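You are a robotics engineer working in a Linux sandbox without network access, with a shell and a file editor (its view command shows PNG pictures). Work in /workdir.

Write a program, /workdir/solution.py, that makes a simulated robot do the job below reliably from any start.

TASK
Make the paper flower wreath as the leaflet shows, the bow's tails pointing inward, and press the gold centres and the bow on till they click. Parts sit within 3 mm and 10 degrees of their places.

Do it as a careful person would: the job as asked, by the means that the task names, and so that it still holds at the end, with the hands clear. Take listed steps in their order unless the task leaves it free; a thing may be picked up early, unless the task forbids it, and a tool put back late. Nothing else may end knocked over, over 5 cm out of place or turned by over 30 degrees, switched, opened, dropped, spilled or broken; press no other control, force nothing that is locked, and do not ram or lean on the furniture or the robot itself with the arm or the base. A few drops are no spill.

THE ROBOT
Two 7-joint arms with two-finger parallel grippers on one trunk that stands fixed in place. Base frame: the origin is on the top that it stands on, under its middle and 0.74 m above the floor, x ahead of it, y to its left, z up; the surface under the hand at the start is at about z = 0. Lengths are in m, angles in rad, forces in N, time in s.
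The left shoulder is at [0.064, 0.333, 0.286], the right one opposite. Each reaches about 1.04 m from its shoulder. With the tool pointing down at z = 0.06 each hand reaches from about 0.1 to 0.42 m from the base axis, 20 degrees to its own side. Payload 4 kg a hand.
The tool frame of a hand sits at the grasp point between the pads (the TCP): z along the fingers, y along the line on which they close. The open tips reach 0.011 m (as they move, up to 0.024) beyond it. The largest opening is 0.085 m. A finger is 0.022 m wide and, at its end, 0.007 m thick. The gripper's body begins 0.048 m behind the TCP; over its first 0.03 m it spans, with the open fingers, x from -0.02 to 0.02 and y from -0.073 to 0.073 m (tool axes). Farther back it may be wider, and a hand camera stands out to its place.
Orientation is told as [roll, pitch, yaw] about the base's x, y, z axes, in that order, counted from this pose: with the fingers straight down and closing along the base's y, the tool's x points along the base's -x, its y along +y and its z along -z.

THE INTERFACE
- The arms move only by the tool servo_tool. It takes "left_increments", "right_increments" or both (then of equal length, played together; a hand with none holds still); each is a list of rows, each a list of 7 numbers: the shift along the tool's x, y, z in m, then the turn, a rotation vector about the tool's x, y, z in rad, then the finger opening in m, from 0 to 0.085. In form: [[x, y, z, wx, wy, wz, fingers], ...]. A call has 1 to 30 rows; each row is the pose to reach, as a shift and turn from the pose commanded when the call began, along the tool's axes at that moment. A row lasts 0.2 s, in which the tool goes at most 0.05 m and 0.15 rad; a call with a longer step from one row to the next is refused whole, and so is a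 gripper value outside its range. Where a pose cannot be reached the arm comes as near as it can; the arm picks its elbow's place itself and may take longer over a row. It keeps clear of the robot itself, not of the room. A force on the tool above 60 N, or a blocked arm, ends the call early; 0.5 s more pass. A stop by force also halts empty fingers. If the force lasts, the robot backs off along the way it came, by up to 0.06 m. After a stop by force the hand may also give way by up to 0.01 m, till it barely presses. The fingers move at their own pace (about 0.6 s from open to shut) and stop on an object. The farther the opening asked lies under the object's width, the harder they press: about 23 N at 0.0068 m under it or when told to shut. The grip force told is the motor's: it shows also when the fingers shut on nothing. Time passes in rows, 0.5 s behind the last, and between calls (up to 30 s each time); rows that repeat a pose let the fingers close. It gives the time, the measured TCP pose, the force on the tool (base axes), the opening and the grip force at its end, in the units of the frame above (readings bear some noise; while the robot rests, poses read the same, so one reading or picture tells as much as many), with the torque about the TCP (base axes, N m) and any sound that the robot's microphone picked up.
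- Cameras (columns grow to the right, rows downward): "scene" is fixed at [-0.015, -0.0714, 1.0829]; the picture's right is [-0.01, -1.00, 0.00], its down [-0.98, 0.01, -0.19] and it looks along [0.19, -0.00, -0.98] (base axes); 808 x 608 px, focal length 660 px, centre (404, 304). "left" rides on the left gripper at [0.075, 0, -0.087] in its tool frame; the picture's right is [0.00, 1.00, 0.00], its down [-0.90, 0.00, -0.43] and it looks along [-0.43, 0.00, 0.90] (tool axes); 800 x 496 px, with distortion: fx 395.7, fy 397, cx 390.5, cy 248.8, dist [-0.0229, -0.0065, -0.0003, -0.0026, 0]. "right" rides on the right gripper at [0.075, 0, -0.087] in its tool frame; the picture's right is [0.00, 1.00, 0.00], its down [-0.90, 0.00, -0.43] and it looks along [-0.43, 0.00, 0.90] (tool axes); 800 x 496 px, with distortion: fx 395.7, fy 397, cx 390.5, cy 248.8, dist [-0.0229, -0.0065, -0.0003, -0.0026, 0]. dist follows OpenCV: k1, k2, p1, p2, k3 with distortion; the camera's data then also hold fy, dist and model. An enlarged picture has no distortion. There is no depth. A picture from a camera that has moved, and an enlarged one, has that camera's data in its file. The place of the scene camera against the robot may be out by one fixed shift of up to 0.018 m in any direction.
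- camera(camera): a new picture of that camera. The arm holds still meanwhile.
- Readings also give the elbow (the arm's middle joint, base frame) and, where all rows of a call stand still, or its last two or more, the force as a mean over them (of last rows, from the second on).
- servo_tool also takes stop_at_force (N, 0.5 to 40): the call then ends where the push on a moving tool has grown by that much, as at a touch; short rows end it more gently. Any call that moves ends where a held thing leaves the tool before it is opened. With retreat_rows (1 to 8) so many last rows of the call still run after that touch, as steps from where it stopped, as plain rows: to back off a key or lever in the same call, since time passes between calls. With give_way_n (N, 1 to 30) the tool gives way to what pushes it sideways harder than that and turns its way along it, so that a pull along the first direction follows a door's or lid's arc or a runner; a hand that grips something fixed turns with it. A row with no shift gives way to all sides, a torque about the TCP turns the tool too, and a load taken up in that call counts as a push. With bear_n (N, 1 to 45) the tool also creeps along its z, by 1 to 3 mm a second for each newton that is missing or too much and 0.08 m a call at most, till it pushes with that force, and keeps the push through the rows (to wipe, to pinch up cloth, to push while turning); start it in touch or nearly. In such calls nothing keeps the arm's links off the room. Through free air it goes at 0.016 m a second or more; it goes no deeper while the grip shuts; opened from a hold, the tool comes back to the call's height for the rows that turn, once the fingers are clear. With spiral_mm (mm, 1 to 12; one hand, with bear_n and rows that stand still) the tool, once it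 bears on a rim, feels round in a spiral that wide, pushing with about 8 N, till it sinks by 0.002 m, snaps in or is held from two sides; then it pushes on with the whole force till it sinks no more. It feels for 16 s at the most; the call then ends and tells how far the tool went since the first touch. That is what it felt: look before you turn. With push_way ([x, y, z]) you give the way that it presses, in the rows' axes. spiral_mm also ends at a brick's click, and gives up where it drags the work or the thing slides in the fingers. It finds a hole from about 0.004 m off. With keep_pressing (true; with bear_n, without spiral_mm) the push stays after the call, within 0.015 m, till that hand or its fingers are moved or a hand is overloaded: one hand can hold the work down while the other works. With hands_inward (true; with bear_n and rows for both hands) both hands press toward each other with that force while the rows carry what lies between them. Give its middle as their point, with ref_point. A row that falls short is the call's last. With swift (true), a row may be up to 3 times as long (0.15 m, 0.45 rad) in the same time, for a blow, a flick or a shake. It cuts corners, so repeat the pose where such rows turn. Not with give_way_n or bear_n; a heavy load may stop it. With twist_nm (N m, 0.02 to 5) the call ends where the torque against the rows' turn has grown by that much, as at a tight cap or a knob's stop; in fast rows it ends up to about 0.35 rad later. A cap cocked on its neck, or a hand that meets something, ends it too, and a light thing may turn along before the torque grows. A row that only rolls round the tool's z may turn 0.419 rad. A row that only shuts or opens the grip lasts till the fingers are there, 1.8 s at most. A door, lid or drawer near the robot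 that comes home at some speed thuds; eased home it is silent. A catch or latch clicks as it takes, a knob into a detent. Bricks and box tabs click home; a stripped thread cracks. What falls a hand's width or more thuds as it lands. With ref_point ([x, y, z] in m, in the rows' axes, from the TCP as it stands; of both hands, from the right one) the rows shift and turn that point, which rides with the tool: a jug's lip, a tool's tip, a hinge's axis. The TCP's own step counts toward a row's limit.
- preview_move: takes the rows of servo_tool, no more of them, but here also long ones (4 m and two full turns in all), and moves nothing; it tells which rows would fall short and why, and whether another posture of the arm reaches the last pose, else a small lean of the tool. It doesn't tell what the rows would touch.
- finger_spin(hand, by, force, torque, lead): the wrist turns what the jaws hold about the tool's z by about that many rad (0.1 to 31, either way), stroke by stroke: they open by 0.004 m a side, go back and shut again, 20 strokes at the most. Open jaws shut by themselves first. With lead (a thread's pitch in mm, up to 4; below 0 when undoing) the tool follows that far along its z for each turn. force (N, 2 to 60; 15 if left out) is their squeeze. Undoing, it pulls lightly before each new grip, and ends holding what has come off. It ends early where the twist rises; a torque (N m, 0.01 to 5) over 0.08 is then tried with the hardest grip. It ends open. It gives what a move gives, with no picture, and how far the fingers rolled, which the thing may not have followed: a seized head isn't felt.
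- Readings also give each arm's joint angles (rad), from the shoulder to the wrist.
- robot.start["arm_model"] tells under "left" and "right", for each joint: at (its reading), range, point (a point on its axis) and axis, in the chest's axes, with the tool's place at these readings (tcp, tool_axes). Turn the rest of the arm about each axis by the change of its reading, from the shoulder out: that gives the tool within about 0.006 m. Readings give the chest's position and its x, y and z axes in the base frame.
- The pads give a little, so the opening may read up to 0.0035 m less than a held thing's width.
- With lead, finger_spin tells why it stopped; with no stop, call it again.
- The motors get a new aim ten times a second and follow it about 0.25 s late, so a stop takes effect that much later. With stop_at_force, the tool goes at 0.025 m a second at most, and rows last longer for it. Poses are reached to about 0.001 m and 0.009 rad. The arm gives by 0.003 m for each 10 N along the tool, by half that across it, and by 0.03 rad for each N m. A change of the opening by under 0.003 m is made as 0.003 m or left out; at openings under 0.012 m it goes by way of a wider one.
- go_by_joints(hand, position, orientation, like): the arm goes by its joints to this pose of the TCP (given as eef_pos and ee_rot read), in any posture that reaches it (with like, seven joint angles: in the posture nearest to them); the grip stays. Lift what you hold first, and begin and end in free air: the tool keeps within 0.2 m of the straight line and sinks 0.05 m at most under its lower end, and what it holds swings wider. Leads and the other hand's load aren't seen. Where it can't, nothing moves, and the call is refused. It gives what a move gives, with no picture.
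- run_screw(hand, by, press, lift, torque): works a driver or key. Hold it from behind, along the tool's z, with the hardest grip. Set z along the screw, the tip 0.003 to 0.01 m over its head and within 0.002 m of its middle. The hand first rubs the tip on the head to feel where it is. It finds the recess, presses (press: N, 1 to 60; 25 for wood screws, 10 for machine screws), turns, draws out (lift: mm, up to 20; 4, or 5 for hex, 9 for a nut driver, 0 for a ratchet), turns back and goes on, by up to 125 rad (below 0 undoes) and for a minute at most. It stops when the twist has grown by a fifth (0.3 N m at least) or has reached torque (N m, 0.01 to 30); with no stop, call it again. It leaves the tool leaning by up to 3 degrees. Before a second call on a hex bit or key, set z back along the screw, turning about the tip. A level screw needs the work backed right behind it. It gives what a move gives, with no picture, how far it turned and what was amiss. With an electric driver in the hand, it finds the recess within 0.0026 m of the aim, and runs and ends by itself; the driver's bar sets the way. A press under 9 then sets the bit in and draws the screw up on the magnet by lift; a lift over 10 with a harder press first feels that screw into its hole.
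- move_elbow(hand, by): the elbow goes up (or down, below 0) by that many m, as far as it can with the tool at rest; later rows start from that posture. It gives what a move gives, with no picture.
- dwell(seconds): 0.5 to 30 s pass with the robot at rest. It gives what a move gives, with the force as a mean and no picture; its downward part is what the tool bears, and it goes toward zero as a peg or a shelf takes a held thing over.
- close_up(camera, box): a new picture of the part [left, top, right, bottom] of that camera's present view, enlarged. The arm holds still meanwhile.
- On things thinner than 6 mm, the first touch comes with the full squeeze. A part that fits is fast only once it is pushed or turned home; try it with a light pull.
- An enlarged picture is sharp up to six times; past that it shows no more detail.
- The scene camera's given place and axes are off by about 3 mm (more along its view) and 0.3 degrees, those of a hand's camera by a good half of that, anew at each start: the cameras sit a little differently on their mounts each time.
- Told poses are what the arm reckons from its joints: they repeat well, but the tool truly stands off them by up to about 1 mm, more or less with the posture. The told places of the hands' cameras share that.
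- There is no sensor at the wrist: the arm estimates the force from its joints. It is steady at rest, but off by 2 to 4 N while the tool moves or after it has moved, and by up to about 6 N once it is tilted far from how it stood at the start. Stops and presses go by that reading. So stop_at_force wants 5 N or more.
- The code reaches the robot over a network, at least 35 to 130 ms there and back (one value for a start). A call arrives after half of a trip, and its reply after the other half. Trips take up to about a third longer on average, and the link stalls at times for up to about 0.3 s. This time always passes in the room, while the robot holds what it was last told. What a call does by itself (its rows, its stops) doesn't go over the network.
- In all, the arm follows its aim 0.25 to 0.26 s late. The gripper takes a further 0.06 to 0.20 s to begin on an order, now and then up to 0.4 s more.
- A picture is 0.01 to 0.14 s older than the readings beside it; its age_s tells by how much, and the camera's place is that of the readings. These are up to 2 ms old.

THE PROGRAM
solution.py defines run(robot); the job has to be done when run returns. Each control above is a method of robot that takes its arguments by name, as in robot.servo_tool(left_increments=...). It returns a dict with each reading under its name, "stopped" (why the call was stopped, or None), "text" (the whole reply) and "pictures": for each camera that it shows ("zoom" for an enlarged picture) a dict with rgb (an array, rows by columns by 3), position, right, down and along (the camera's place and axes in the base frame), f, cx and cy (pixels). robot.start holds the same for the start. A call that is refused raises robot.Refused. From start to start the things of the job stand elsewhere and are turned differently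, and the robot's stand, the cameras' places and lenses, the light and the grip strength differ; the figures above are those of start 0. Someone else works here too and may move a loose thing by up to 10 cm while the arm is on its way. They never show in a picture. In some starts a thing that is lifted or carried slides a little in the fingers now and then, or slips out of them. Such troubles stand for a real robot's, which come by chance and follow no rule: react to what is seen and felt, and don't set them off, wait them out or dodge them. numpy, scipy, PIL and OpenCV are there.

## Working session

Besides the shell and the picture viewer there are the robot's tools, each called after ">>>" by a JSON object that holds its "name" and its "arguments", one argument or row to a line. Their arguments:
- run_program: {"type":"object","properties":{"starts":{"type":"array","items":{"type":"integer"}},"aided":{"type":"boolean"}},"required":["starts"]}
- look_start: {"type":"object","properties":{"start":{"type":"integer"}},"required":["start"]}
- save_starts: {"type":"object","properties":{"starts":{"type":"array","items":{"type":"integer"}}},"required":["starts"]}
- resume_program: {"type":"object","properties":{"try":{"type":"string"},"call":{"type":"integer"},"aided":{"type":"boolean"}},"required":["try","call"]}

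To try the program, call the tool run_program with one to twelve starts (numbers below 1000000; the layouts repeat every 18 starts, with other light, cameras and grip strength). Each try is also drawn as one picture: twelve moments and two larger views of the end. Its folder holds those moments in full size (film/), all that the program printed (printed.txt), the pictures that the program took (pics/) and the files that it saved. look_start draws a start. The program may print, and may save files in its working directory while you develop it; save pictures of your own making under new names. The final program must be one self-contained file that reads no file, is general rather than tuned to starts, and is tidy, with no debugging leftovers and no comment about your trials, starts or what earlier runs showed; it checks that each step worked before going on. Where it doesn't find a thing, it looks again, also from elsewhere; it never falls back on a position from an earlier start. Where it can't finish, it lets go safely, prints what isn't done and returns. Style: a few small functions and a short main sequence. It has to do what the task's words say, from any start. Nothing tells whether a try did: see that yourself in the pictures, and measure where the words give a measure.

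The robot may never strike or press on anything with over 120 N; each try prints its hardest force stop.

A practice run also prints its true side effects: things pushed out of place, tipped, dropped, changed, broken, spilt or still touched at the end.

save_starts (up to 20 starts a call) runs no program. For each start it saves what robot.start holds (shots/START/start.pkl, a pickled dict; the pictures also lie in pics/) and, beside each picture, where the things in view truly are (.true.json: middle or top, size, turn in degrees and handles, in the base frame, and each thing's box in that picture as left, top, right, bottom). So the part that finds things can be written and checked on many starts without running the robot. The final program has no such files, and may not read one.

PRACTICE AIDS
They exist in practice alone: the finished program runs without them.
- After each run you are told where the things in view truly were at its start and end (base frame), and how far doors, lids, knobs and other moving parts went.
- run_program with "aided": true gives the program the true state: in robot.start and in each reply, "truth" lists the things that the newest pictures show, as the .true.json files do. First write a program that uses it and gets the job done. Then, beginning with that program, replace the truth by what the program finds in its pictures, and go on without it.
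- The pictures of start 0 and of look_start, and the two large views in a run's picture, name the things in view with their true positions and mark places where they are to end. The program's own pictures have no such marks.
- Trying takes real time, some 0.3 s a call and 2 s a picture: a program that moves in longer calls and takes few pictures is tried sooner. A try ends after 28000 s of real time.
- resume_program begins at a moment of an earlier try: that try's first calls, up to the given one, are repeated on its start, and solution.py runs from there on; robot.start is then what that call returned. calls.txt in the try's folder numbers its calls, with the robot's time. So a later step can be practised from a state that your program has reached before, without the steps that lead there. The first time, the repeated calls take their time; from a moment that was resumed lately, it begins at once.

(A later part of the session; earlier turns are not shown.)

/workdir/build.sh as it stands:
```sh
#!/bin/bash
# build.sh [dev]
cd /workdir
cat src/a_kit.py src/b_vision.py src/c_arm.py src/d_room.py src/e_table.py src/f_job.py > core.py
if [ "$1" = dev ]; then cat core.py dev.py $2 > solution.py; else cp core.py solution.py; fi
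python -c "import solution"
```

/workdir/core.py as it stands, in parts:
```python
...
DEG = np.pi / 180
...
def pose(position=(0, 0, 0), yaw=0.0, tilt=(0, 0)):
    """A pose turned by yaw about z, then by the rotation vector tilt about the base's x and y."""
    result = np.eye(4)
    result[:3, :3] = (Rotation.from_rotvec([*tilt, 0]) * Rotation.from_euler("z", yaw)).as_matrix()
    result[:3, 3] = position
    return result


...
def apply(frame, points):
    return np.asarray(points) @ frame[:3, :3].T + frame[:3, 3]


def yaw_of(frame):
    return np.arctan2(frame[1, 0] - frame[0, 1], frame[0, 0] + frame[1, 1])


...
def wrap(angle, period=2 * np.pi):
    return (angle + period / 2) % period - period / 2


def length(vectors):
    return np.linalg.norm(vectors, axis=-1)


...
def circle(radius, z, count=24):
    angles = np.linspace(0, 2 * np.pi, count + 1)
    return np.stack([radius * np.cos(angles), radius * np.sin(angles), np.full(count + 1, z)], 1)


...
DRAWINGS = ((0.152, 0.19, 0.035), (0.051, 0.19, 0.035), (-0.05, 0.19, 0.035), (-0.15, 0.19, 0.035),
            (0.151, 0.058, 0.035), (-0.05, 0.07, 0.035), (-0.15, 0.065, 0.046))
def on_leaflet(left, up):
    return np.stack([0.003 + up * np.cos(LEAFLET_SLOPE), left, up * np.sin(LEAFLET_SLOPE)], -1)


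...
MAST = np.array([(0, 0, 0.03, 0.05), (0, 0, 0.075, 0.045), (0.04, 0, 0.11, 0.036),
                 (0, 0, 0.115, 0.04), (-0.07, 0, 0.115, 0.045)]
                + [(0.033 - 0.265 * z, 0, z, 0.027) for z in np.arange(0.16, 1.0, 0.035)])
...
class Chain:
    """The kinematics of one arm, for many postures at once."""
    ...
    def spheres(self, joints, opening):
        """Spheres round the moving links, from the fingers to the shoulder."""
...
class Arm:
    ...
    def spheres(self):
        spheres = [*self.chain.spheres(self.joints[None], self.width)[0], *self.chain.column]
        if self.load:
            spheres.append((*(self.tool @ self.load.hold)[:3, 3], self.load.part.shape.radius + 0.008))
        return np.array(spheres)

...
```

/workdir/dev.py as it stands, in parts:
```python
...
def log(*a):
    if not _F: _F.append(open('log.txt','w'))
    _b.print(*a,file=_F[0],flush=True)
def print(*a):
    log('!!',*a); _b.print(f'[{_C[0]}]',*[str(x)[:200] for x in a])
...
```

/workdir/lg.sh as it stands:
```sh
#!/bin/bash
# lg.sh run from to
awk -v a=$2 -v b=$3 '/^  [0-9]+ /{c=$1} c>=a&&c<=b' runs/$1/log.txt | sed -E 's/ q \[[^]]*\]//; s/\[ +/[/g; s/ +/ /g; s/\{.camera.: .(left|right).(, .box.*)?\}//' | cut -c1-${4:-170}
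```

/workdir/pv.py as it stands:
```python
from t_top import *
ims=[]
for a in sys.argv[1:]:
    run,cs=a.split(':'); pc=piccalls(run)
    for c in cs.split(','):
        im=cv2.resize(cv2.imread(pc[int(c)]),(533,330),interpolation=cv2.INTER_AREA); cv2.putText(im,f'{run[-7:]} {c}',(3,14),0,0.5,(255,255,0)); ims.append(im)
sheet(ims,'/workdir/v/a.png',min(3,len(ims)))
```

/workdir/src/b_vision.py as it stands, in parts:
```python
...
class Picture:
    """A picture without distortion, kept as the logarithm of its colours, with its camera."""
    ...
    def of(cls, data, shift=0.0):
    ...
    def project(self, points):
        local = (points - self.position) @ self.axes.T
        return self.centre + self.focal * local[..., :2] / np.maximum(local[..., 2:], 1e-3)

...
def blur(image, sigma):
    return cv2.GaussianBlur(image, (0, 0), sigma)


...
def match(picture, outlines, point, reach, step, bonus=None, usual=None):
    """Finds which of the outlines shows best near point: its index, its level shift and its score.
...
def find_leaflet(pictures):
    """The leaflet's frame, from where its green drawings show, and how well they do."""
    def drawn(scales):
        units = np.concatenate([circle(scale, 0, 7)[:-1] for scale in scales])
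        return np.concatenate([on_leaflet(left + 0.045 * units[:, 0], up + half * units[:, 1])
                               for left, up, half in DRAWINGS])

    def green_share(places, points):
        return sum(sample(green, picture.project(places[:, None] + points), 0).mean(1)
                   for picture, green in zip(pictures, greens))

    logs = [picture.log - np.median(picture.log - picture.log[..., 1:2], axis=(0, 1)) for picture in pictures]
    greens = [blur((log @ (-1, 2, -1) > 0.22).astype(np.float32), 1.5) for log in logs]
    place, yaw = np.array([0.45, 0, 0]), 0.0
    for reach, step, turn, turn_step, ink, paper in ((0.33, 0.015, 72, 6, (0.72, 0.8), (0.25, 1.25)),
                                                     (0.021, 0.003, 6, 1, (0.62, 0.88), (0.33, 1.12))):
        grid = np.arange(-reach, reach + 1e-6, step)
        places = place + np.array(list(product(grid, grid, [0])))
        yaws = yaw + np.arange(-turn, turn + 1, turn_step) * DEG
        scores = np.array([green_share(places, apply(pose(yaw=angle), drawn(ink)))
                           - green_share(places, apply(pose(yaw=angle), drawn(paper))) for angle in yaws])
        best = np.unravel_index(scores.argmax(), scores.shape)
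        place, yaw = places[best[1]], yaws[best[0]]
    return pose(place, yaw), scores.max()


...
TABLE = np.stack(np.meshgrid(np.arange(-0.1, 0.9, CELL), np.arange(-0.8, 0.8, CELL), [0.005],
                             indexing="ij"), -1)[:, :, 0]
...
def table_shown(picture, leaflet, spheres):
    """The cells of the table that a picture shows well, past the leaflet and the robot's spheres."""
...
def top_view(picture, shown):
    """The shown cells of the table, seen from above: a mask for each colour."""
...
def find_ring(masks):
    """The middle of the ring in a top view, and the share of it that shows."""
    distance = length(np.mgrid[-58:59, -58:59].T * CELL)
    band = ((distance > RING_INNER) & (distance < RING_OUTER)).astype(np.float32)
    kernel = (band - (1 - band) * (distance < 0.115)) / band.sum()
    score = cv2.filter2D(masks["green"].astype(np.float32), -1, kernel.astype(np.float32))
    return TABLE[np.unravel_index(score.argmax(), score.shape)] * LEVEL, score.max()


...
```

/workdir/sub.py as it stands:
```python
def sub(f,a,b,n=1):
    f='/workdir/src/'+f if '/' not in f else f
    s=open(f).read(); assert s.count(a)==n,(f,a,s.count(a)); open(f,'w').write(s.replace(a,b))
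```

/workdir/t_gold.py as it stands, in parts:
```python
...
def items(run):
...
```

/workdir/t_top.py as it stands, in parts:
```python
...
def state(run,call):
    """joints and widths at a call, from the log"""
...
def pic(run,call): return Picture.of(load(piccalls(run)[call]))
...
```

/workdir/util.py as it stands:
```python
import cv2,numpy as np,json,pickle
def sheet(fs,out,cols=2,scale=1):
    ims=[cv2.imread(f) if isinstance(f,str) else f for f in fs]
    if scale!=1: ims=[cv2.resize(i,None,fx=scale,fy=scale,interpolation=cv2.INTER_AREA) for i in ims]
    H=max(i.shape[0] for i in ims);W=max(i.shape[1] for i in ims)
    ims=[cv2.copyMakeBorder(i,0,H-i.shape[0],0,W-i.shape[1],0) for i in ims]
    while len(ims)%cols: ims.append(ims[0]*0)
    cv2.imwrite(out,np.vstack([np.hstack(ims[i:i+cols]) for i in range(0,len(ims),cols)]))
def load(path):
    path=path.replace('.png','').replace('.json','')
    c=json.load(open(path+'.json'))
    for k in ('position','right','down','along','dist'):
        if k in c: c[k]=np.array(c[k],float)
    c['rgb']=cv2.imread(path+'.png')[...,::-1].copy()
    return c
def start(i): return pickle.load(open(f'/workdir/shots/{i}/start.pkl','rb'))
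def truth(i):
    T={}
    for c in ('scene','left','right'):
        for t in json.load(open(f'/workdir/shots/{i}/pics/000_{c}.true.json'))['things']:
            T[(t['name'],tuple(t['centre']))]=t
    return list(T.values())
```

```bash
cd /workdir && ./lg.sh 037_start151 0 20 200; echo ------; ./lg.sh 037_start152 72 92 200; python pv.py 037_start151:$(grep -m1 -E "camera \{'camera': 'scene'" runs/037_start151/log.txt | awk '{print $1}')
```

```text
leaflet (507.0,-138.0,0.0) yaw -1.0 tilt 0.0 0.5878124
 1 t12 go l [360.6 328.6 420.1] [0.1 0. -179.9] w 85.2 g 0.0 F [-0.7, -1.9, -0.4] 
 2 t21 go r [350.4 -406.1 420.4] [-0.1 -0.2 165. ] w 85.2 g 0.1 F [2.5, -1.0, 2.1] 
 3 t22 go r [342.4 -431.3 420.2] [-0.2 -0.2 160.1] w 85.2 g 0.1 F [0.3, -0.9, 1.2] 
 4 camera {'camera': 'scene'}
 5 t26 go r [323.4 -137.5 239.8] [0. 0. -120.] w 85.2 g 0.0 F [1.0, 0.0, 2.6] 
 way right cost 0.3 clear [216.194 149.872 229.961] 
 6 camera 
 7 t28 go r [312. -130. 235.3] [0. 0.1 -120.2] w 85.2 g 0.0 F [1.8, -1.3, 2.2] 
 way right cost 0.0 clear [224.475 150.103 226.442] 
 8 camera 
 9 close_up 
 ring (311.3,-130.2,0.0) yaw -90.5 tilt 0.0 0.7833788
 10 t32 go r [342.2 -431.3 420.1] [0.2 0. 160.1] w 85.2 g 0.1 F [2.1, 0.1, 1.9] 
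 11 camera {'camera': 'scene'}
leaflet (522.0,-156.0,0.0) yaw -1.0 tilt 0.0 1.1509064
 rough (314.3,0.9,0.0) yaw 0.0 tilt 0.0 -> (313.7,0.5,0.0) yaw -24.0 tilt 0.0 0.63
 rough (243.1,-439.4,0.0) yaw 0.0 tilt 0.0 -> (242.5,-439.3,0.0) yaw -27.0 tilt 0.0 0.55
 rough (427.0,-441.0,0.0) yaw 0.0 tilt 0.0 -> (426.4,-440.9,0.0) yaw -39.0 tilt 0.0 0.69
 rough (380.7,-323.7,0.0) yaw 0.0 tilt 0.0 -> (380.1,-323.6,0.0) yaw -6.0 tilt 0.0 0.53
 rough (253.5,34.5,0.0) yaw 0.0 tilt 0.0 -> (253.0,34.6,0.0) yaw -12.0 tilt 0.0 0.48
 rough (155.7,-221.4,0.0) yaw 0.0 tilt 0.0 -> (155.7,-220.9,0.0) yaw -12.0 tilt 0.0 0.51
 rough (143.0,-95.0,0.0) yaw 0.0 tilt 0.0 -> (143.5,-95.1,0.0) yaw 12.0 tilt 0.0 0.51
 rough (123.7,-2.7,0.0) yaw 0.0 tilt 0.0 -> (123.6,-3.2,0.0) yaw 24.0 tilt 0.0 0.56
 rough (512.0,-420.0,0.0) yaw 0.0 tilt 0.0 -> (512.2,-421.6,0.0) yaw 0.0 tilt 0.0 0.79
 rough (393.3,227.3,0.0) yaw 0.0 tilt 0.0 -> (393.9,227.8,0.0) yaw 0.0 tilt 0.0 0.81
 rough (123.0,131.0,0.0) yaw 0.0 tilt 0.0 -> (123.0,131.0,0.0) yaw 0.0 tilt 0.0 0.83
 rough (462.7,-329.3,0.0) yaw 0.0 tilt 0.0 -> (461.2,-328.5,0.0) yaw 18.0 tilt 0.0 0.55
 rough (352.5,69.5,0.0) yaw 0.0 tilt 0.0 -> (352.0,69.6,0.0) yaw -15.0 tilt 0.0 0.54
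=== STEP ('leaf', 'green', 'white') ['rela314,0', 'resm243,-439', 'pubo426,-441', 'blla380,-324', 'blsm253,35', 'grle156,-221', 'grle143,-95', 'grle124,-3', 'goce512,-422', 'goce394,228', 'goce123,131
 12 t40 se l [360.4 328.6 420.1] [0.1 0. -180. ] w 61.2 g 0.1 F [-0.9, -3.1, -0.3] 
 13 t42 go l [372.7 70.4 252.6] [-0.7 0.1 155.9] w 61.2 g 0.3 F [-0.8, -1.7, 0.1] 
 14 t45 go l [142.6 -94.9 74.7] [-0.2 0.1 131.7] w 61.2 g 0.0 F [-0.2, -0.5, 0.4] 
 way left cost 0.5 clear [294.78 73.579 54.541] width 0.0507 direct True
 15 camera 
 rough (234.6,52.7,0.0) yaw 0.0 tilt 0.0 -> (234.6,52.7,0.0) yaw -6.0 tilt 0.0 0.65
 rough (122.0,-76.4,0.0) yaw 0.0 tilt 0.0 -> (124.3,-78.2,0.0) yaw 12.0 tilt 0.0 0.74
 rough (143.5,-95.1,0.0) yaw 12.0 tilt 0.0 -> (144.5,-97.8,0.0) yaw 18.0 tilt 0.0 0.15
 16 close_up 
 rough (144.5,-97.8,0.0) yaw 18.0 tilt 0.0 -> (141.9,-100.2,0.0) yaw 9.0 tilt 0.0 0.12
 exact (141.9,-100.2,0.0) yaw 9.0 tilt 0.0 0
 rough (144.5,-97.8,0.0) yaw 18.0 tilt 0.0 -> (142.5,-94.8,0.0) yaw 9.0 tilt 0.0 0.13
!! Trouble with the green leaf: it is not where it was seen.
 17 t47 go l [123.9 -78. 74.6] [-0.2 0.2 131.8] w 61.2 g 0.0 F [-0.1, -2.0, 0.1] 
 way left cost 0.5 clear [311.865 72.541 29.048] width 0.0507 direct True
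 18 camera 
 rough (124.3,-78.2,0.0) yaw 12.0 tilt 0.0 -> (124.7,-77.9,0.0) yaw 12.0 tilt 0.0 0.78
 19 close_up 
 rough (124.7,-77.9,0.0) yaw 12.0 tilt 0.0 -> (124.7,-77.6,-0.0) yaw 12.0 tilt 0.0 0.79
 exact (124.4,-77.3,-0.2) yaw 11.1 tilt 0.1 1.0
 rough (124.7,-77.9,0.0) yaw 12.0 tilt 0.0 -> (126.5,-79.6,0.0) yaw 12.0 tilt 0.0 0.34
 20 t50 se l [124.4 -77.2 41.7] [-0.2 0.1 131.3] w 61.2 g 0.0 F [-1.4, -1.1, 1.4] 
------
 72 close_up 
 rough (304.8,-221.4,9.0) yaw -91.0 tilt 0.0 -> (304.3,-221.7,9.0) yaw -91.0 tilt 0.0 0.76
 exact (304.3,-221.7,9.1) yaw -90.8 tilt 0.2 1.0
=== STEP ('large', 'white', 'white') ['rela436,115', 'resm143,-234', 'pubo79,-162', 'blla369,-444', 'blsm316,140', 'goce378,23', 'goce212,-450', 'whsm366,224', 'whla216,-331', 'goce149,48']
 73 t126 se l [304.7 -221.6 74.8] [0.4 0.2 149.1] w 55.7 g 0.1 F [-0.7, 0.6, -2.5] 
 74 t128 go l [215.8 -330.7 74.1] [-0.1 -0.3 114.1] w 55.7 g 0.1 F [-0.5, -0.6, -0.8] 
 way left cost 0.5 clear [213.295 48.225 35.418] width 0.0452 direct True
 75 camera 
 rough (216.2,-331.0,0.0) yaw -6.0 tilt 0.0 -> (214.4,-331.8,0.0) yaw -6.0 tilt 0.0 0.71
 76 close_up 
 rough (214.4,-331.8,0.0) yaw -6.0 tilt 0.0 -> (214.4,-331.2,0.0) yaw -6.0 tilt 0.0 0.76
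 exact (214.3,-331.0,-0.2) yaw -7.7 tilt 0.3 1.0
 rough (214.4,-331.8,0.0) yaw -6.0 tilt 0.0 -> (215.3,-333.2,0.0) yaw -9.0 tilt 0.0 0.36
 77 t130 se l [214.4 -331.1 42.7] [-0.1 -0.2 112.4] w 55.7 g 0.0 F [0.8, -0.8, -0.9] 
 78 t132 se l [214.2 -331.1 22.4] [-0.1 -0.2 112.4] w 55.7 g 0.1 F [-1.0, 1.3, -1.7] 
 79 t134 se l [214.2 -331.1 22.4] [-0.1 -0.2 112.4] w 41.6 g 0.0 F [-1.0, 1.4, -1.8] 
 80 t135 se l [214.2 -331.1 22.4] [-0.1 -0.2 112.4] w 55.7 g 0.0 F [-1.0, 1.3, -1.8] 
!! Trouble with the white large: the fingers did not close on it.
 81 t137 se l [214.4 -331.1 75. ] [-0.1 0. 112.4] w 55.7 g 0.0 F [1.0, 0.1, 0.6] 
 82 t142 go l [213.9 -331.2 74.8] [0.2 -0.1 172.1] w 55.7 g 0.0 F [-0.1, 0.8, -1.6] 
 way left cost 0.8 clear [212.656 75.213 33.459] width 0.0452 direct True
 83 camera 
 rough (261.9,-284.2,0.0) yaw 0.0 tilt 0.0 -> (262.3,-285.3,0.0) yaw -21.0 tilt 0.0 0.74
 rough (214.3,-331.0,-0.2) yaw -7.7 tilt 0.0 -> (216.2,-325.2,-0.2) yaw -7.7 tilt 0.0 0.09
 84 close_up 
 rough (216.2,-325.2,-0.2) yaw -7.7 tilt 0.0 -> (216.4,-327.5,-0.2) yaw 4.3 tilt 0.0 0.06
 exact (216.4,-327.5,-0.2) yaw 4.3 tilt 0.0 0
 rough (216.2,-325.2,-0.2) yaw -7.7 tilt 0.0 -> (218.5,-328.6,-0.2) yaw -22.7 tilt 0.0 0.04
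!! Trouble with the white large: it is not where it was seen.
 85 t146 go l [262.5 -285.8 75.1] [0.1 0. 159. ] w 55.7 g 0.0 F [-0.5, -0.6, -2.1] 
 way left cost 0.8 clear [174.605 94.962 26.736] width 0.0452 direct True
 86 camera 
 rough (262.3,-285.3,0.0) yaw -21.0 tilt 0.0 -> (262.8,-285.5,0.0) yaw -21.0 tilt 0.0 0.73
 87 close_up 
 rough (262.8,-285.5,0.0) yaw -21.0 tilt 0.0 -> (262.5,-285.4,0.0) yaw -21.0 tilt 0.0 0.8
 exact (262.3,-285.2,-0.5) yaw -21.0 tilt 0.1 1.0
 rough (262.8,-285.5,0.0) yaw -21.0 tilt 0.0 -> (264.8,-286.3,0.0) yaw -12.0 tilt 0.0 0.35
 88 t148 se l [262.4 -285.1 42.3] [0. 0. 159.] w 55.7 g 0.0 F [0.4, 0.3, 0.7] 
 89 t150 se l [262.4 -285.4 22.1] [0. 0. 159.] w 55.7 g 0.1 F [-0.3, 1.2, 0.2] 
 90 t152 se l [262.4 -285.4 22.3] [0.1 0. 159. ] w 45.1 g 13.9 F [-0.3, 1.2, 0.3] 
 91 t154 se l [262.6 -285.2 75.2] [0.1 0. 159. ] w 45.1 g 13.4 F [1.0, 0.6, -2.1] 
 92 t156 go l [262.2 -87.3 75.2] [0. -0.1 179. ] w 45.1 g 13.2 F [0.8, -2.5, -0.6] 
 way left cost 0.2 clear [136.085 78.119 155.479] 
```

```bash
cd /workdir && cat > t_s.py <<'E'
from t_top import *
run='037_start151'
ims=[]
for call in (4,11):
    L,sp=state(run,call); L=pose((0.507,-0.138,0),-DEG)
    s=start(151); st={}
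    sp=[MAST]
    q={}
    for l in open(f'runs/{run}/log.txt'):
        m=re.match(r'  (\d+) t\d+ \w\w (\w) .* w ([\d.]+) g .* q \[([^]]*)\]',l)
        if m and int(m[1])<=call: q['left' if m[2]=='l' else 'right']=np.array(m[4].split(),float)
    for k in q: c=Chain(s,k); sp+=[c.spheres(q[k][None],0.085)[0],c.column]
    p=pic(run,call); shown=table_shown(p,L,np.concatenate(sp)); masks=top_view(p,shown); print(find_ring(masks))
    im=cv2.remap(np.clip(np.exp(p.log)-8,0,255).astype(np.uint8)[...,::-1].copy(),p.project(TABLE).astype(np.float32),None,cv2.INTER_LINEAR)
    im[~shown]//=3
    m=masks['green']; im[m&~(cv2.erode(m.astype('u1'),np.ones((3,3)))>0)]=(0,255,0)
    ims.append(cv2.resize(im[::-1,::-1][100:450,250:650].copy(),None,fx=2,fy=2))
sheet(ims,'v/a.png',2)
E
python t_s.py
```

```text
(array([ 0.326, -0.146,  0.   ]), np.float32(0.54431564))
(array([ 0.326, -0.146,  0.   ]), np.float32(0.54712045))
```

View /workdir/v/a.png

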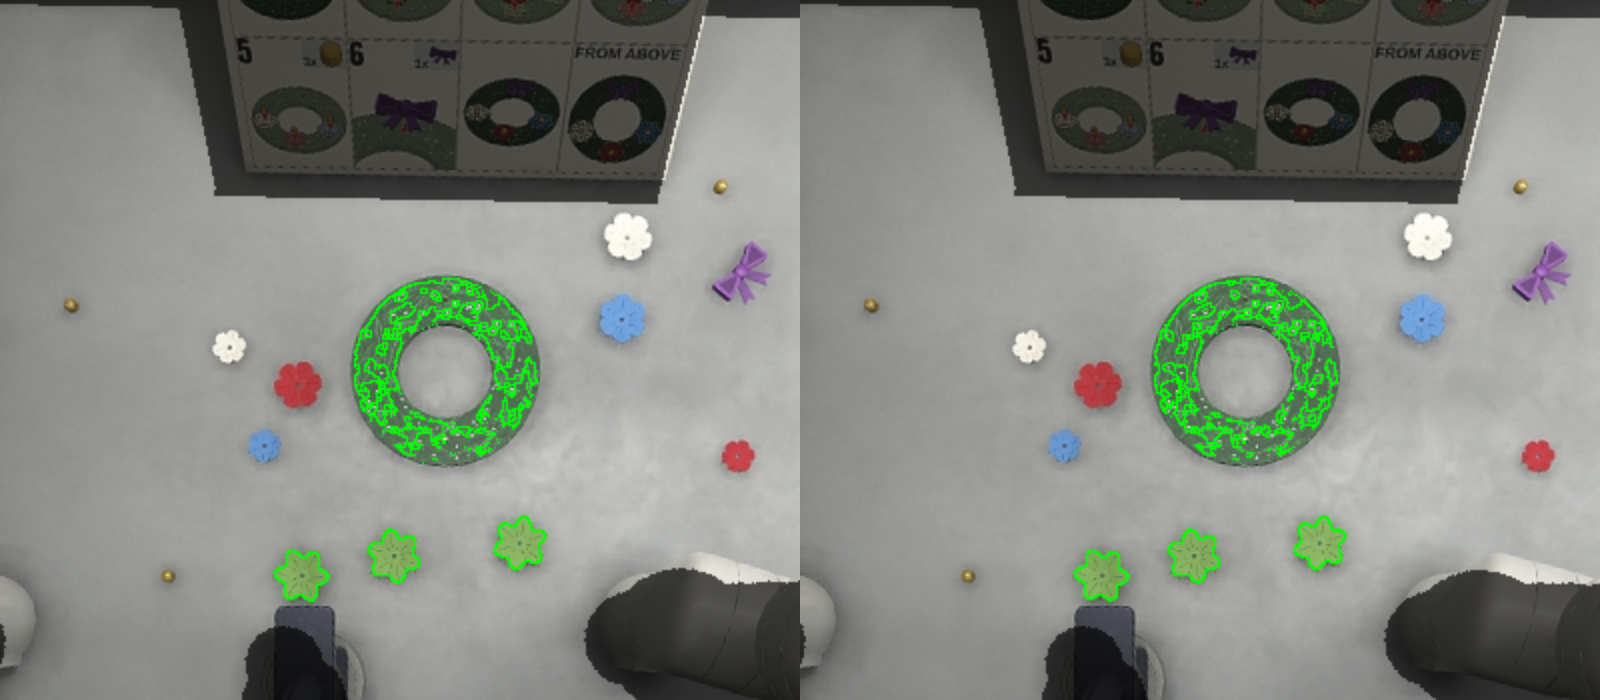

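```bash
cd /workdir && cat > t_s.py <<'E'
from t_top import *
import os
out=[]
for i in sorted(map(int,os.listdir('shots'))):
    s=start(i); T=truth(i)
    ring=[t for t in T if t['name']=='wreath ring']; lf=[t for t in T if 'leaflet' in t['name']]
    if not ring or not lf: continue
    L=pose((*lf[0]['centre'][:2],0),lf[0]['yaw']*DEG+np.pi/2)@pose((-0.075,0,0))
    sp=[MAST]
    for k in ('left','right'): c=Chain(s,k); sp+=[c.spheres(np.array(s[k+'_joint angles'])[None],0.085)[0],c.column]
    p=Picture.of(s['pictures']['scene']); shown=table_shown(p,L,np.concatenate(sp)); masks=top_view(p,shown)
    band=np.abs(length((TABLE-ring[0]['centre'])[...,:2])-0.071)<0.02
    a,sa=find_ring(masks); m2={'green':cv2.morphologyEx(masks['green'].astype('u1'),cv2.MORPH_CLOSE,np.ones((7,7)))}; b,sb=find_ring(m2)
    out.append((i,shown[band].mean(),sa,sb,length((a-ring[0]['centre'])[:2])*1e3,length((b-ring[0]['centre'])[:2])*1e3))
out=np.array(out); np.set_printoptions(precision=2,suppress=True,linewidth=200)
o=out[out[:,1]>0.9]; print(len(o)); print(o[np.argsort(o[:,2])][:12]); print(np.percentile(o[:,2:],[5,50,95],axis=0))
E
python t_s.py
```

```text
79
[[151.     1.     0.53   0.78  23.35  23.35]
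 [  4.     1.     0.58   0.78  12.21  12.21]
 [148.     1.     0.59   0.71  15.    15.  ]
 [128.     1.     0.61   0.86   8.     8.  ]
 [117.     1.     0.61   0.63  20.4   20.4 ]
 [120.     1.     0.62   0.84  20.12  20.12]
 [130.     1.     0.64   0.81  18.03  16.16]
 [  9.     1.     0.64   0.75  15.62  15.62]
 [ 31.     1.     0.65   0.83  10.77  10.77]
 [146.     1.     0.66   0.82  17.89  17.89]
 [ 51.     1.     0.67   0.76  12.08  12.08]
 [111.     1.     0.68   0.88  13.04  13.04]]
[[ 0.61  0.78  5.26  5.26]
 [ 0.82  0.91 14.32 14.32]
 [ 0.93  0.96 20.26 20.26]]
```

```bash
cd /workdir && python - <<'E'
from sub import sub
sub('b_vision.py','''    score = cv2.filter2D(masks["green"].astype(np.float32), -1, kernel.astype(np.float32))
''','''    green = cv2.morphologyEx(masks["green"].astype(np.float32), cv2.MORPH_CLOSE, np.ones((7, 7)))
    score = cv2.filter2D(green, -1, kernel.astype(np.float32))
''')
E
./build.sh dev
```

```text
(no output)
```

>>> {"name": "save_starts", "arguments": {
  "starts": [160,161,162,163,164,165,166,167,168,169,170,171,172,173,174,175,176,177,178,179]
}}

```text
shots/160: start.pkl, pics/000_scene.true.json, pics/000_right.true.json, pics/000_left.true.json
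shots/161: start.pkl, pics/000_scene.true.json, pics/000_right.true.json, pics/000_left.true.json
shots/162: start.pkl, pics/000_scene.true.json, pics/000_right.true.json, pics/000_left.true.json
shots/163: start.pkl, pics/000_scene.true.json, pics/000_right.true.json, pics/000_left.true.json
shots/164: start.pkl, pics/000_scene.true.json, pics/000_right.true.json, pics/000_left.true.json
shots/165: start.pkl, pics/000_scene.true.json, pics/000_right.true.json, pics/000_left.true.json
shots/166: start.pkl, pics/000_scene.true.json, pics/000_right.true.json, pics/000_left.true.json
shots/167: start.pkl, pics/000_scene.true.json, pics/000_right.true.json, pics/000_left.true.json
shots/168: start.pkl, pics/000_scene.true.json, pics/000_right.true.json, pics/000_left.true.json
shots/169: start.pkl, pics/000_scene.true.json, pics/000_right.true.json, pics/000_left.true.json
shots/170: start.pkl, pics/000_scene.true.json, pics/000_right.true.json, pics/000_left.true.json
shots/171: start.pkl, pics/000_scene.true.json, pics/000_right.true.json, pics/000_left.true.json
shots/172: start.pkl, pics/000_scene.true.json, pics/000_right.true.json, pics/000_left.true.json
shots/173: start.pkl, pics/000_scene.true.json, pics/000_right.true.json, pics/000_left.true.json
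shots/174: start.pkl, pics/000_scene.true.json, pics/000_right.true.json, pics/000_left.true.json
shots/175: start.pkl, pics/000_scene.true.json, pics/000_right.true.json, pics/000_left.true.json
shots/176: start.pkl, pics/000_scene.true.json, pics/000_right.true.json, pics/000_left.true.json
shots/177: start.pkl, pics/000_scene.true.json, pics/000_right.true.json, pics/000_left.true.json
shots/178: start.pkl, pics/000_scene.true.json, pics/000_right.true.json, pics/000_left.true.json
shots/179: start.pkl, pics/000_scene.true.json, pics/000_right.true.json, pics/000_left.true.json
```

>>> {"name": "save_starts", "arguments": {
  "starts": [180,181,182,183,184,185,186,187,188,189,190,191,192,193,194,195,196,197,198,199]
}}

```text
shots/180: start.pkl, pics/000_scene.true.json, pics/000_right.true.json, pics/000_left.true.json
shots/181: start.pkl, pics/000_scene.true.json, pics/000_right.true.json, pics/000_left.true.json
shots/182: start.pkl, pics/000_scene.true.json, pics/000_right.true.json, pics/000_left.true.json
shots/183: start.pkl, pics/000_scene.true.json, pics/000_right.true.json, pics/000_left.true.json
shots/184: start.pkl, pics/000_scene.true.json, pics/000_right.true.json, pics/000_left.true.json
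shots/185: start.pkl, pics/000_scene.true.json, pics/000_right.true.json, pics/000_left.true.json
shots/186: start.pkl, pics/000_scene.true.json, pics/000_right.true.json, pics/000_left.true.json
shots/187: start.pkl, pics/000_scene.true.json, pics/000_right.true.json, pics/000_left.true.json
shots/188: start.pkl, pics/000_scene.true.json, pics/000_right.true.json, pics/000_left.true.json
shots/189: start.pkl, pics/000_scene.true.json, pics/000_right.true.json, pics/000_left.true.json
shots/190: start.pkl, pics/000_scene.true.json, pics/000_right.true.json, pics/000_left.true.json
shots/191: start.pkl, pics/000_scene.true.json, pics/000_right.true.json, pics/000_left.true.json
shots/192: start.pkl, pics/000_scene.true.json, pics/000_right.true.json, pics/000_left.true.json
shots/193: start.pkl, pics/000_scene.true.json, pics/000_right.true.json, pics/000_left.true.json
shots/194: start.pkl, pics/000_scene.true.json, pics/000_right.true.json, pics/000_left.true.json
shots/195: start.pkl, pics/000_scene.true.json, pics/000_right.true.json, pics/000_left.true.json
shots/196: start.pkl, pics/000_scene.true.json, pics/000_right.true.json, pics/000_left.true.json
shots/197: start.pkl, pics/000_scene.true.json, pics/000_right.true.json, pics/000_left.true.json
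shots/198: start.pkl, pics/000_scene.true.json, pics/000_right.true.json, pics/000_left.true.json
shots/199: start.pkl, pics/000_scene.true.json, pics/000_right.true.json, pics/000_left.true.json
```

>>> {"name": "save_starts", "arguments": {
  "starts": [200,201,202,203,204,205,206,207,208,209,210,211,212,213,214,215,216,217,218,219]
}}

```text
shots/200: start.pkl, pics/000_scene.true.json, pics/000_right.true.json, pics/000_left.true.json
shots/201: start.pkl, pics/000_scene.true.json, pics/000_right.true.json, pics/000_left.true.json
shots/202: start.pkl, pics/000_scene.true.json, pics/000_right.true.json, pics/000_left.true.json
shots/203: start.pkl, pics/000_scene.true.json, pics/000_right.true.json, pics/000_left.true.json
shots/204: start.pkl, pics/000_scene.true.json, pics/000_right.true.json, pics/000_left.true.json
shots/205: start.pkl, pics/000_scene.true.json, pics/000_right.true.json, pics/000_left.true.json
shots/206: start.pkl, pics/000_scene.true.json, pics/000_right.true.json, pics/000_left.true.json
shots/207: start.pkl, pics/000_scene.true.json, pics/000_right.true.json, pics/000_left.true.json
shots/208: start.pkl, pics/000_scene.true.json, pics/000_right.true.json, pics/000_left.true.json
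shots/209: start.pkl, pics/000_scene.true.json, pics/000_right.true.json, pics/000_left.true.json
shots/210: start.pkl, pics/000_scene.true.json, pics/000_right.true.json, pics/000_left.true.json
shots/211: start.pkl, pics/000_scene.true.json, pics/000_right.true.json, pics/000_left.true.json
shots/212: start.pkl, pics/000_scene.true.json, pics/000_right.true.json, pics/000_left.true.json
shots/213: start.pkl, pics/000_scene.true.json, pics/000_right.true.json, pics/000_left.true.json
shots/214: start.pkl, pics/000_scene.true.json, pics/000_right.true.json, pics/000_left.true.json
shots/215: start.pkl, pics/000_scene.true.json, pics/000_right.true.json, pics/000_left.true.json
shots/216: start.pkl, pics/000_scene.true.json, pics/000_right.true.json, pics/000_left.true.json
shots/217: start.pkl, pics/000_scene.true.json, pics/000_right.true.json, pics/000_left.true.json
shots/218: start.pkl, pics/000_scene.true.json, pics/000_right.true.json, pics/000_left.true.json
shots/219: start.pkl, pics/000_scene.true.json, pics/000_right.true.json, pics/000_left.true.json
```

>>> {"name": "save_starts", "arguments": {
  "starts": [220,221,222,223,224,225,226,227,228,229,230,231,232,233,234,235,236,237,238,239]
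}}

```text
shots/220: start.pkl, pics/000_scene.true.json, pics/000_right.true.json, pics/000_left.true.json
shots/221: start.pkl, pics/000_scene.true.json, pics/000_right.true.json, pics/000_left.true.json
shots/222: start.pkl, pics/000_scene.true.json, pics/000_right.true.json, pics/000_left.true.json
shots/223: start.pkl, pics/000_scene.true.json, pics/000_right.true.json, pics/000_left.true.json
shots/224: start.pkl, pics/000_scene.true.json, pics/000_right.true.json, pics/000_left.true.json
shots/225: start.pkl, pics/000_scene.true.json, pics/000_right.true.json, pics/000_left.true.json
shots/226: start.pkl, pics/000_scene.true.json, pics/000_right.true.json, pics/000_left.true.json
shots/227: start.pkl, pics/000_scene.true.json, pics/000_right.true.json, pics/000_left.true.json
shots/228: start.pkl, pics/000_scene.true.json, pics/000_right.true.json, pics/000_left.true.json
shots/229: start.pkl, pics/000_scene.true.json, pics/000_right.true.json, pics/000_left.true.json
shots/230: start.pkl, pics/000_scene.true.json, pics/000_right.true.json, pics/000_left.true.json
shots/231: start.pkl, pics/000_scene.true.json, pics/000_right.true.json, pics/000_left.true.json
shots/232: start.pkl, pics/000_scene.true.json, pics/000_right.true.json, pics/000_left.true.json
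shots/233: start.pkl, pics/000_scene.true.json, pics/000_right.true.json, pics/000_left.true.json
shots/234: start.pkl, pics/000_scene.true.json, pics/000_right.true.json, pics/000_left.true.json
shots/235: start.pkl, pics/000_scene.true.json, pics/000_right.true.json, pics/000_left.true.json
shots/236: start.pkl, pics/000_scene.true.json, pics/000_right.true.json, pics/000_left.true.json
shots/237: start.pkl, pics/000_scene.true.json, pics/000_right.true.json, pics/000_left.true.json
shots/238: start.pkl, pics/000_scene.true.json, pics/000_right.true.json, pics/000_left.true.json
shots/239: start.pkl, pics/000_scene.true.json, pics/000_right.true.json, pics/000_left.true.json
```

```bash
cd /workdir && cat > t_ext.py <<'E'
from t_top import *
import os
from multiprocessing import Pool
def one(i):
    s=start(i); o={}
    for c in ('scene','left','right'):
        rgb=s['pictures'][c]['rgb']; lg=np.log(rgb.astype(np.float32)+8)
        g=lg.mean(2); hp=g-cv2.medianBlur(g,3); hp=g-blur(g,1.5)
        grad=np.hypot(cv2.Sobel(g,5,1,0),cv2.Sobel(g,5,0,1)); grad2=np.hypot(cv2.Sobel(blur(g,2),5,1,0),cv2.Sobel(blur(g,2),5,0,1))
        t=np.median((lg-lg[...,1:2]).reshape(-1,3),0)
        o[c]=dict(bright=np.percentile(rgb.max(2),75),noise=np.median(abs(hp))*1000,sharp=np.percentile(grad,99.5)/np.percentile(grad2,99.5),rg=t[0],bg=t[2],cast=np.hypot(t[0],t[2]))
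    P=[Picture.of(s['pictures'][c]) for c in ('scene','left','right')]
    L,sc=find_leaflet(P); lf=[t for t in truth(i) if 'leaflet' in t['name']]
    e=(np.nan,np.nan)
    if lf:
        T=pose((*lf[0]['centre'][:2],0),lf[0]['yaw']*DEG+np.pi/2)@pose((-0.075,0,0)); e=(length((T-L)[:2,3])*1e3,wrap(yaw_of(T)-yaw_of(L))/DEG)
    o['leaf']=(sc,*e)
    return i,o
if __name__=='__main__':
    R=dict(Pool(2).map(one,sorted(map(int,os.listdir('shots'))))); pickle.dump(R,open('ext.pkl','wb'))
    for k in ('bright','noise','sharp','cast'):
        for cams in (('scene',),('left','right')):
            v=sorted((round(float(o[c][k]),2),i,c[0]) for i,o in R.items() for c in cams)
            print(k,cams,'low',v[:3],'mid',v[len(v)//2][0],'high',v[-4:])
    v=sorted((round(float(o['leaf'][0]),2),i,round(o['leaf'][1]),round(o['leaf'][2])) for i,o in R.items() if o['leaf'][1]==o['leaf'][1]); print(v[:8]); print(sorted(v,key=lambda x:-x[2])[:6])
E
time python t_ext.py
```

```text
bright ('scene',) low [(116.0, 230, 's'), (118.0, 217, 's'), (126.0, 157, 's')] mid 156.0 high [(199.0, 174, 's'), (202.0, 145, 's'), (215.0, 193, 's'), (225.0, 186, 's')]
bright ('left', 'right') low [(92.0, 15, 'l'), (93.0, 8, 'l'), (104.0, 11, 'l')] mid 153.0 high [(215.0, 152, 'r'), (227.0, 151, 'r'), (234.0, 171, 'r'), (255.0, 49, 'r')]
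noise ('scene',) low [(3.72, 114, 's'), (3.81, 186, 's'), (3.87, 163, 's')] mid 8.02 high [(15.06, 166, 's'), (15.28, 177, 's'), (15.29, 192, 's'), (15.57, 228, 's')]
noise ('left', 'right') low [(3.22, 187, 'r'), (3.32, 114, 'l'), (3.57, 230, 'r')] mid 7.32 high [(16.13, 159, 'l'), (16.47, 17, 'l'), (17.82, 211, 'l'), (19.84, 10, 'r')]
sharp ('scene',) low [(2.23, 204, 's'), (2.28, 188, 's'), (2.29, 144, 's')] mid 2.99 high [(4.19, 208, 's'), (4.2, 176, 's'), (4.22, 28, 's'), (4.36, 145, 's')]
sharp ('left', 'right') low [(1.67, 120, 'l'), (1.76, 149, 'l'), (1.8, 118, 'l')] mid 2.31 high [(3.0, 167, 'r'), (3.0, 172, 'r'), (3.0, 204, 'r'), (3.05, 148, 'l')]
cast ('scene',) low [(0.0, 102, 's'), (0.0, 213, 's'), (0.0, 237, 's')] mid 0.05 high [(0.13, 132, 's'), (0.14, 109, 's'), (0.15, 135, 's'), (0.17, 114, 's')]
cast ('left', 'right') low [(0.0, 9, 'r'), (0.0, 110, 'r'), (0.0, 149, 'r')] mid 0.05 high [(0.21, 201, 'l'), (0.21, 228, 'l'), (0.23, 12, 'l'), (0.25, 120, 'r')]
[(0.37, 204, 23, 1), (0.42, 133, 33, 0), (0.47, 190, 21, 0), (0.47, 213, 25, 1), (0.48, 117, 19, 2), (0.53, 112, 103, 0), (0.53, 216, 19, 0), (0.54, 198, 30, 1)]
[(0.53, 112, 103, 0), (0.62, 125, 94, 1), (0.56, 100, 39, 1), (0.42, 133, 33, 0), (0.58, 144, 31, 2), (0.54, 198, 30, 1)]
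real	3m46.935s
user	7m14.883s
sys	0m4.078s
```

```bash
cd /workdir && cat > t_lf.py <<'E'
from t_top import *
ims=[]
for i in map(int,sys.argv[1:]):
    s=start(i); P=[Picture.of(s['pictures'][c]) for c in ('scene','left','right')]
    L,sc=find_leaflet(P)
    for p in P:
        im=np.clip(np.exp(p.log)-8,0,255).astype(np.uint8)[...,::-1].copy()
        lg=p.log-np.median(p.log-p.log[...,1:2],axis=(0,1)); im[lg@(-1,2,-1)>0.22]=(0,255,0)
        for l,u,h in DRAWINGS:
            c=circle(1,0); pts=p.project(apply(L,on_leaflet(l+0.045*c[:,0],u+h*c[:,1]))); cv2.polylines(im,[np.clip(pts,-1e4,1e4).astype(np.int32)],0,(0,0,255),2)
        ims.append(im)
sheet(ims,'v/a.png',3,0.7)
E
python t_lf.py 112 125 204
```

```text
(no output)
```

View /workdir/v/a.png

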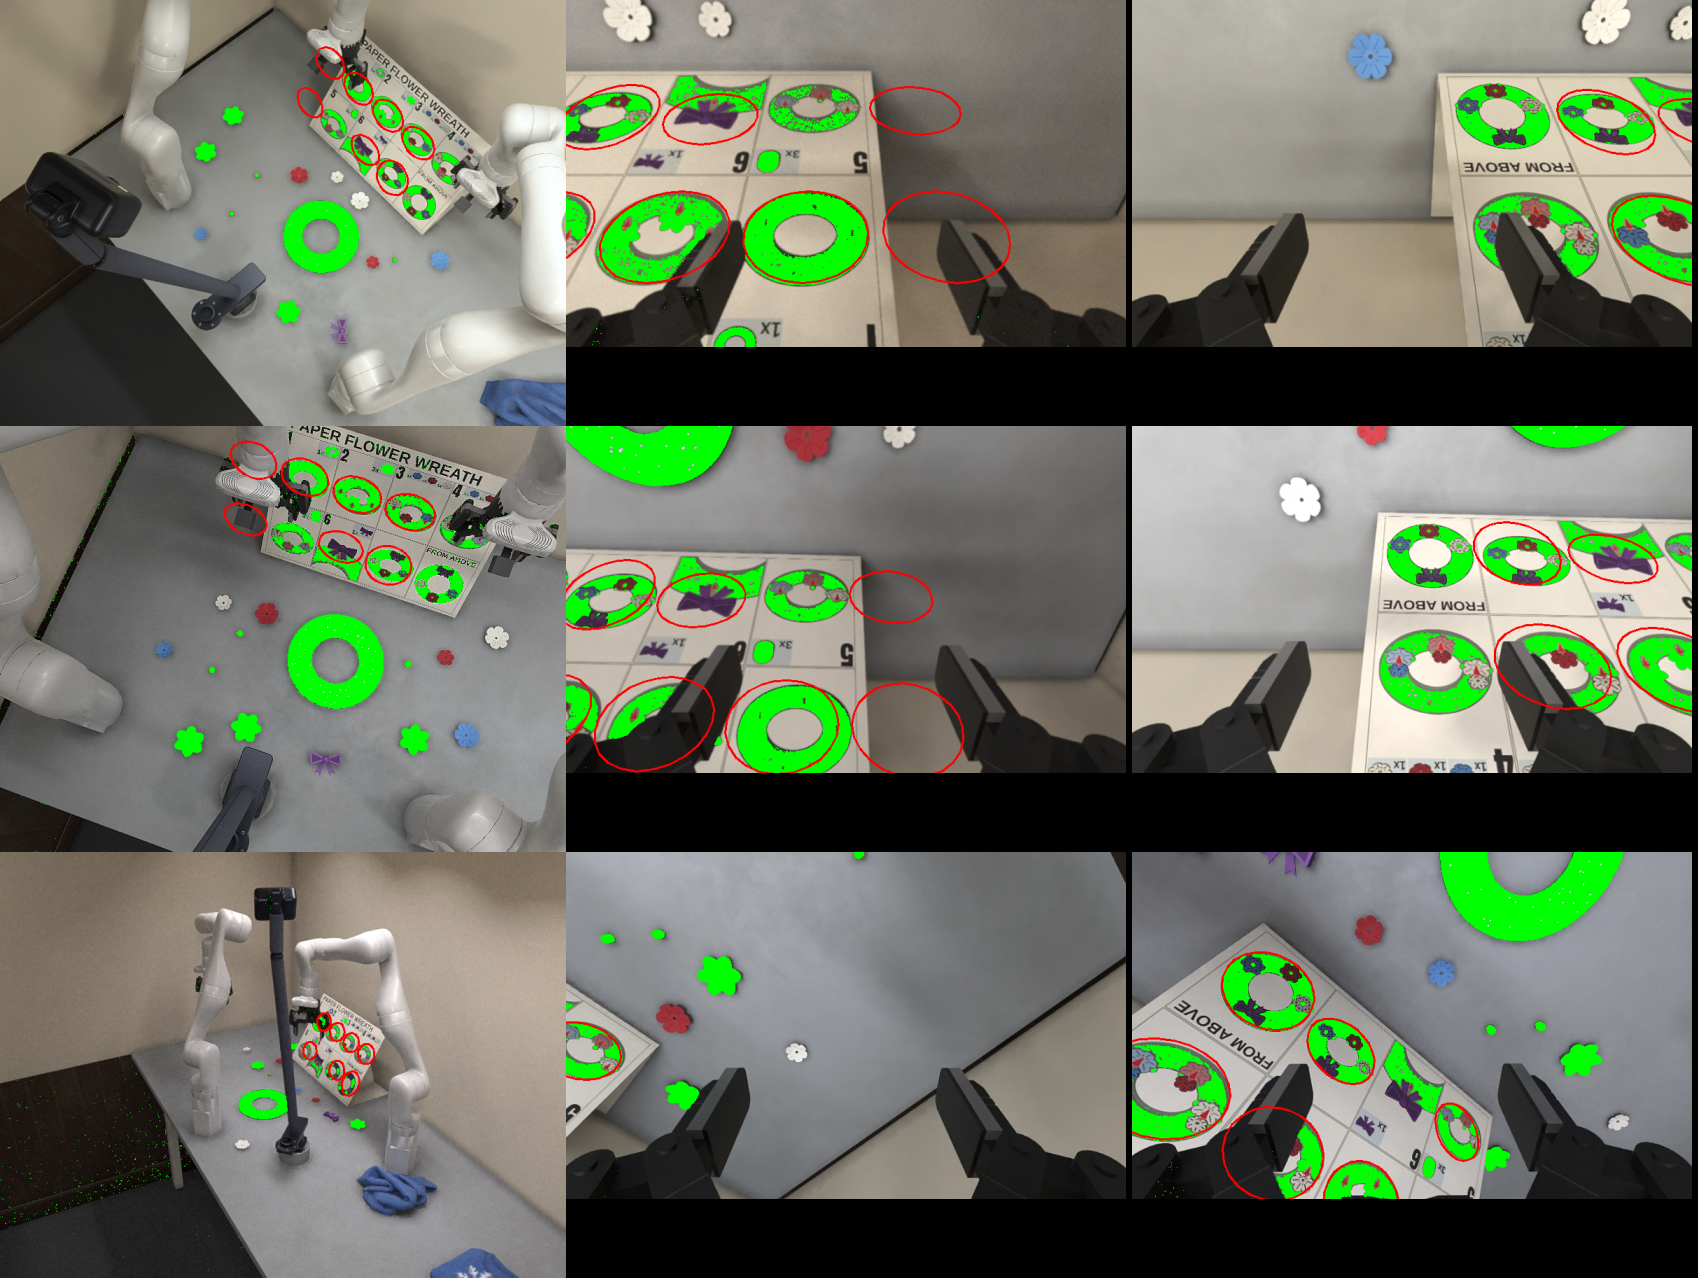

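```bash
cd /workdir && python - <<'E'
from sub import sub
sub('b_vision.py','''    place, yaw = np.array([0.45, 0, 0]), 0.0
    for reach, step, turn, turn_step, ink, paper in ((0.33, 0.015, 72, 6, (0.72, 0.8), (0.25, 1.25)),
                                                     (0.021, 0.003, 6, 1, (0.62, 0.88), (0.33, 1.12))):
        grid = np.arange(-reach, reach + 1e-6, step)
        places = place + np.array(list(product(grid, grid, [0])))
''','''    place, yaw = np.array([0.45, 0, 0]), 0.0
    coarse = (22, 22), 0.015, 72, 6, (0.72, 0.8), (0.25, 1.25)
    fine = (7, 42), 0.003, 6, 1, (0.62, 0.88), (0.33, 1.12)     # may still slide by a column of drawings
    for counts, step, turn, turn_step, ink, paper in (coarse, fine):
        grid = step * np.array(list(product(*(range(-count, count + 1) for count in counts), [0])))
        places = apply(pose(place, yaw), grid)
''')
E
./build.sh dev; time python t_ext.py | tail -2
```

```text
[(0.36, 204, 23, 1), (0.42, 133, 33, 0), (0.45, 190, 22, 0), (0.47, 213, 25, 1), (0.48, 117, 19, 2), (0.53, 198, 23, 1), (0.54, 216, 20, 0), (0.55, 101, 16, 1)]
[(0.56, 100, 39, 1), (0.42, 133, 33, 0), (0.57, 144, 32, 2), (0.7, 154, 29, -1), (0.77, 208, 29, 0), (0.82, 234, 29, 0)]
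real	5m44.134s
user	10m59.644s
sys	0m4.561s
```

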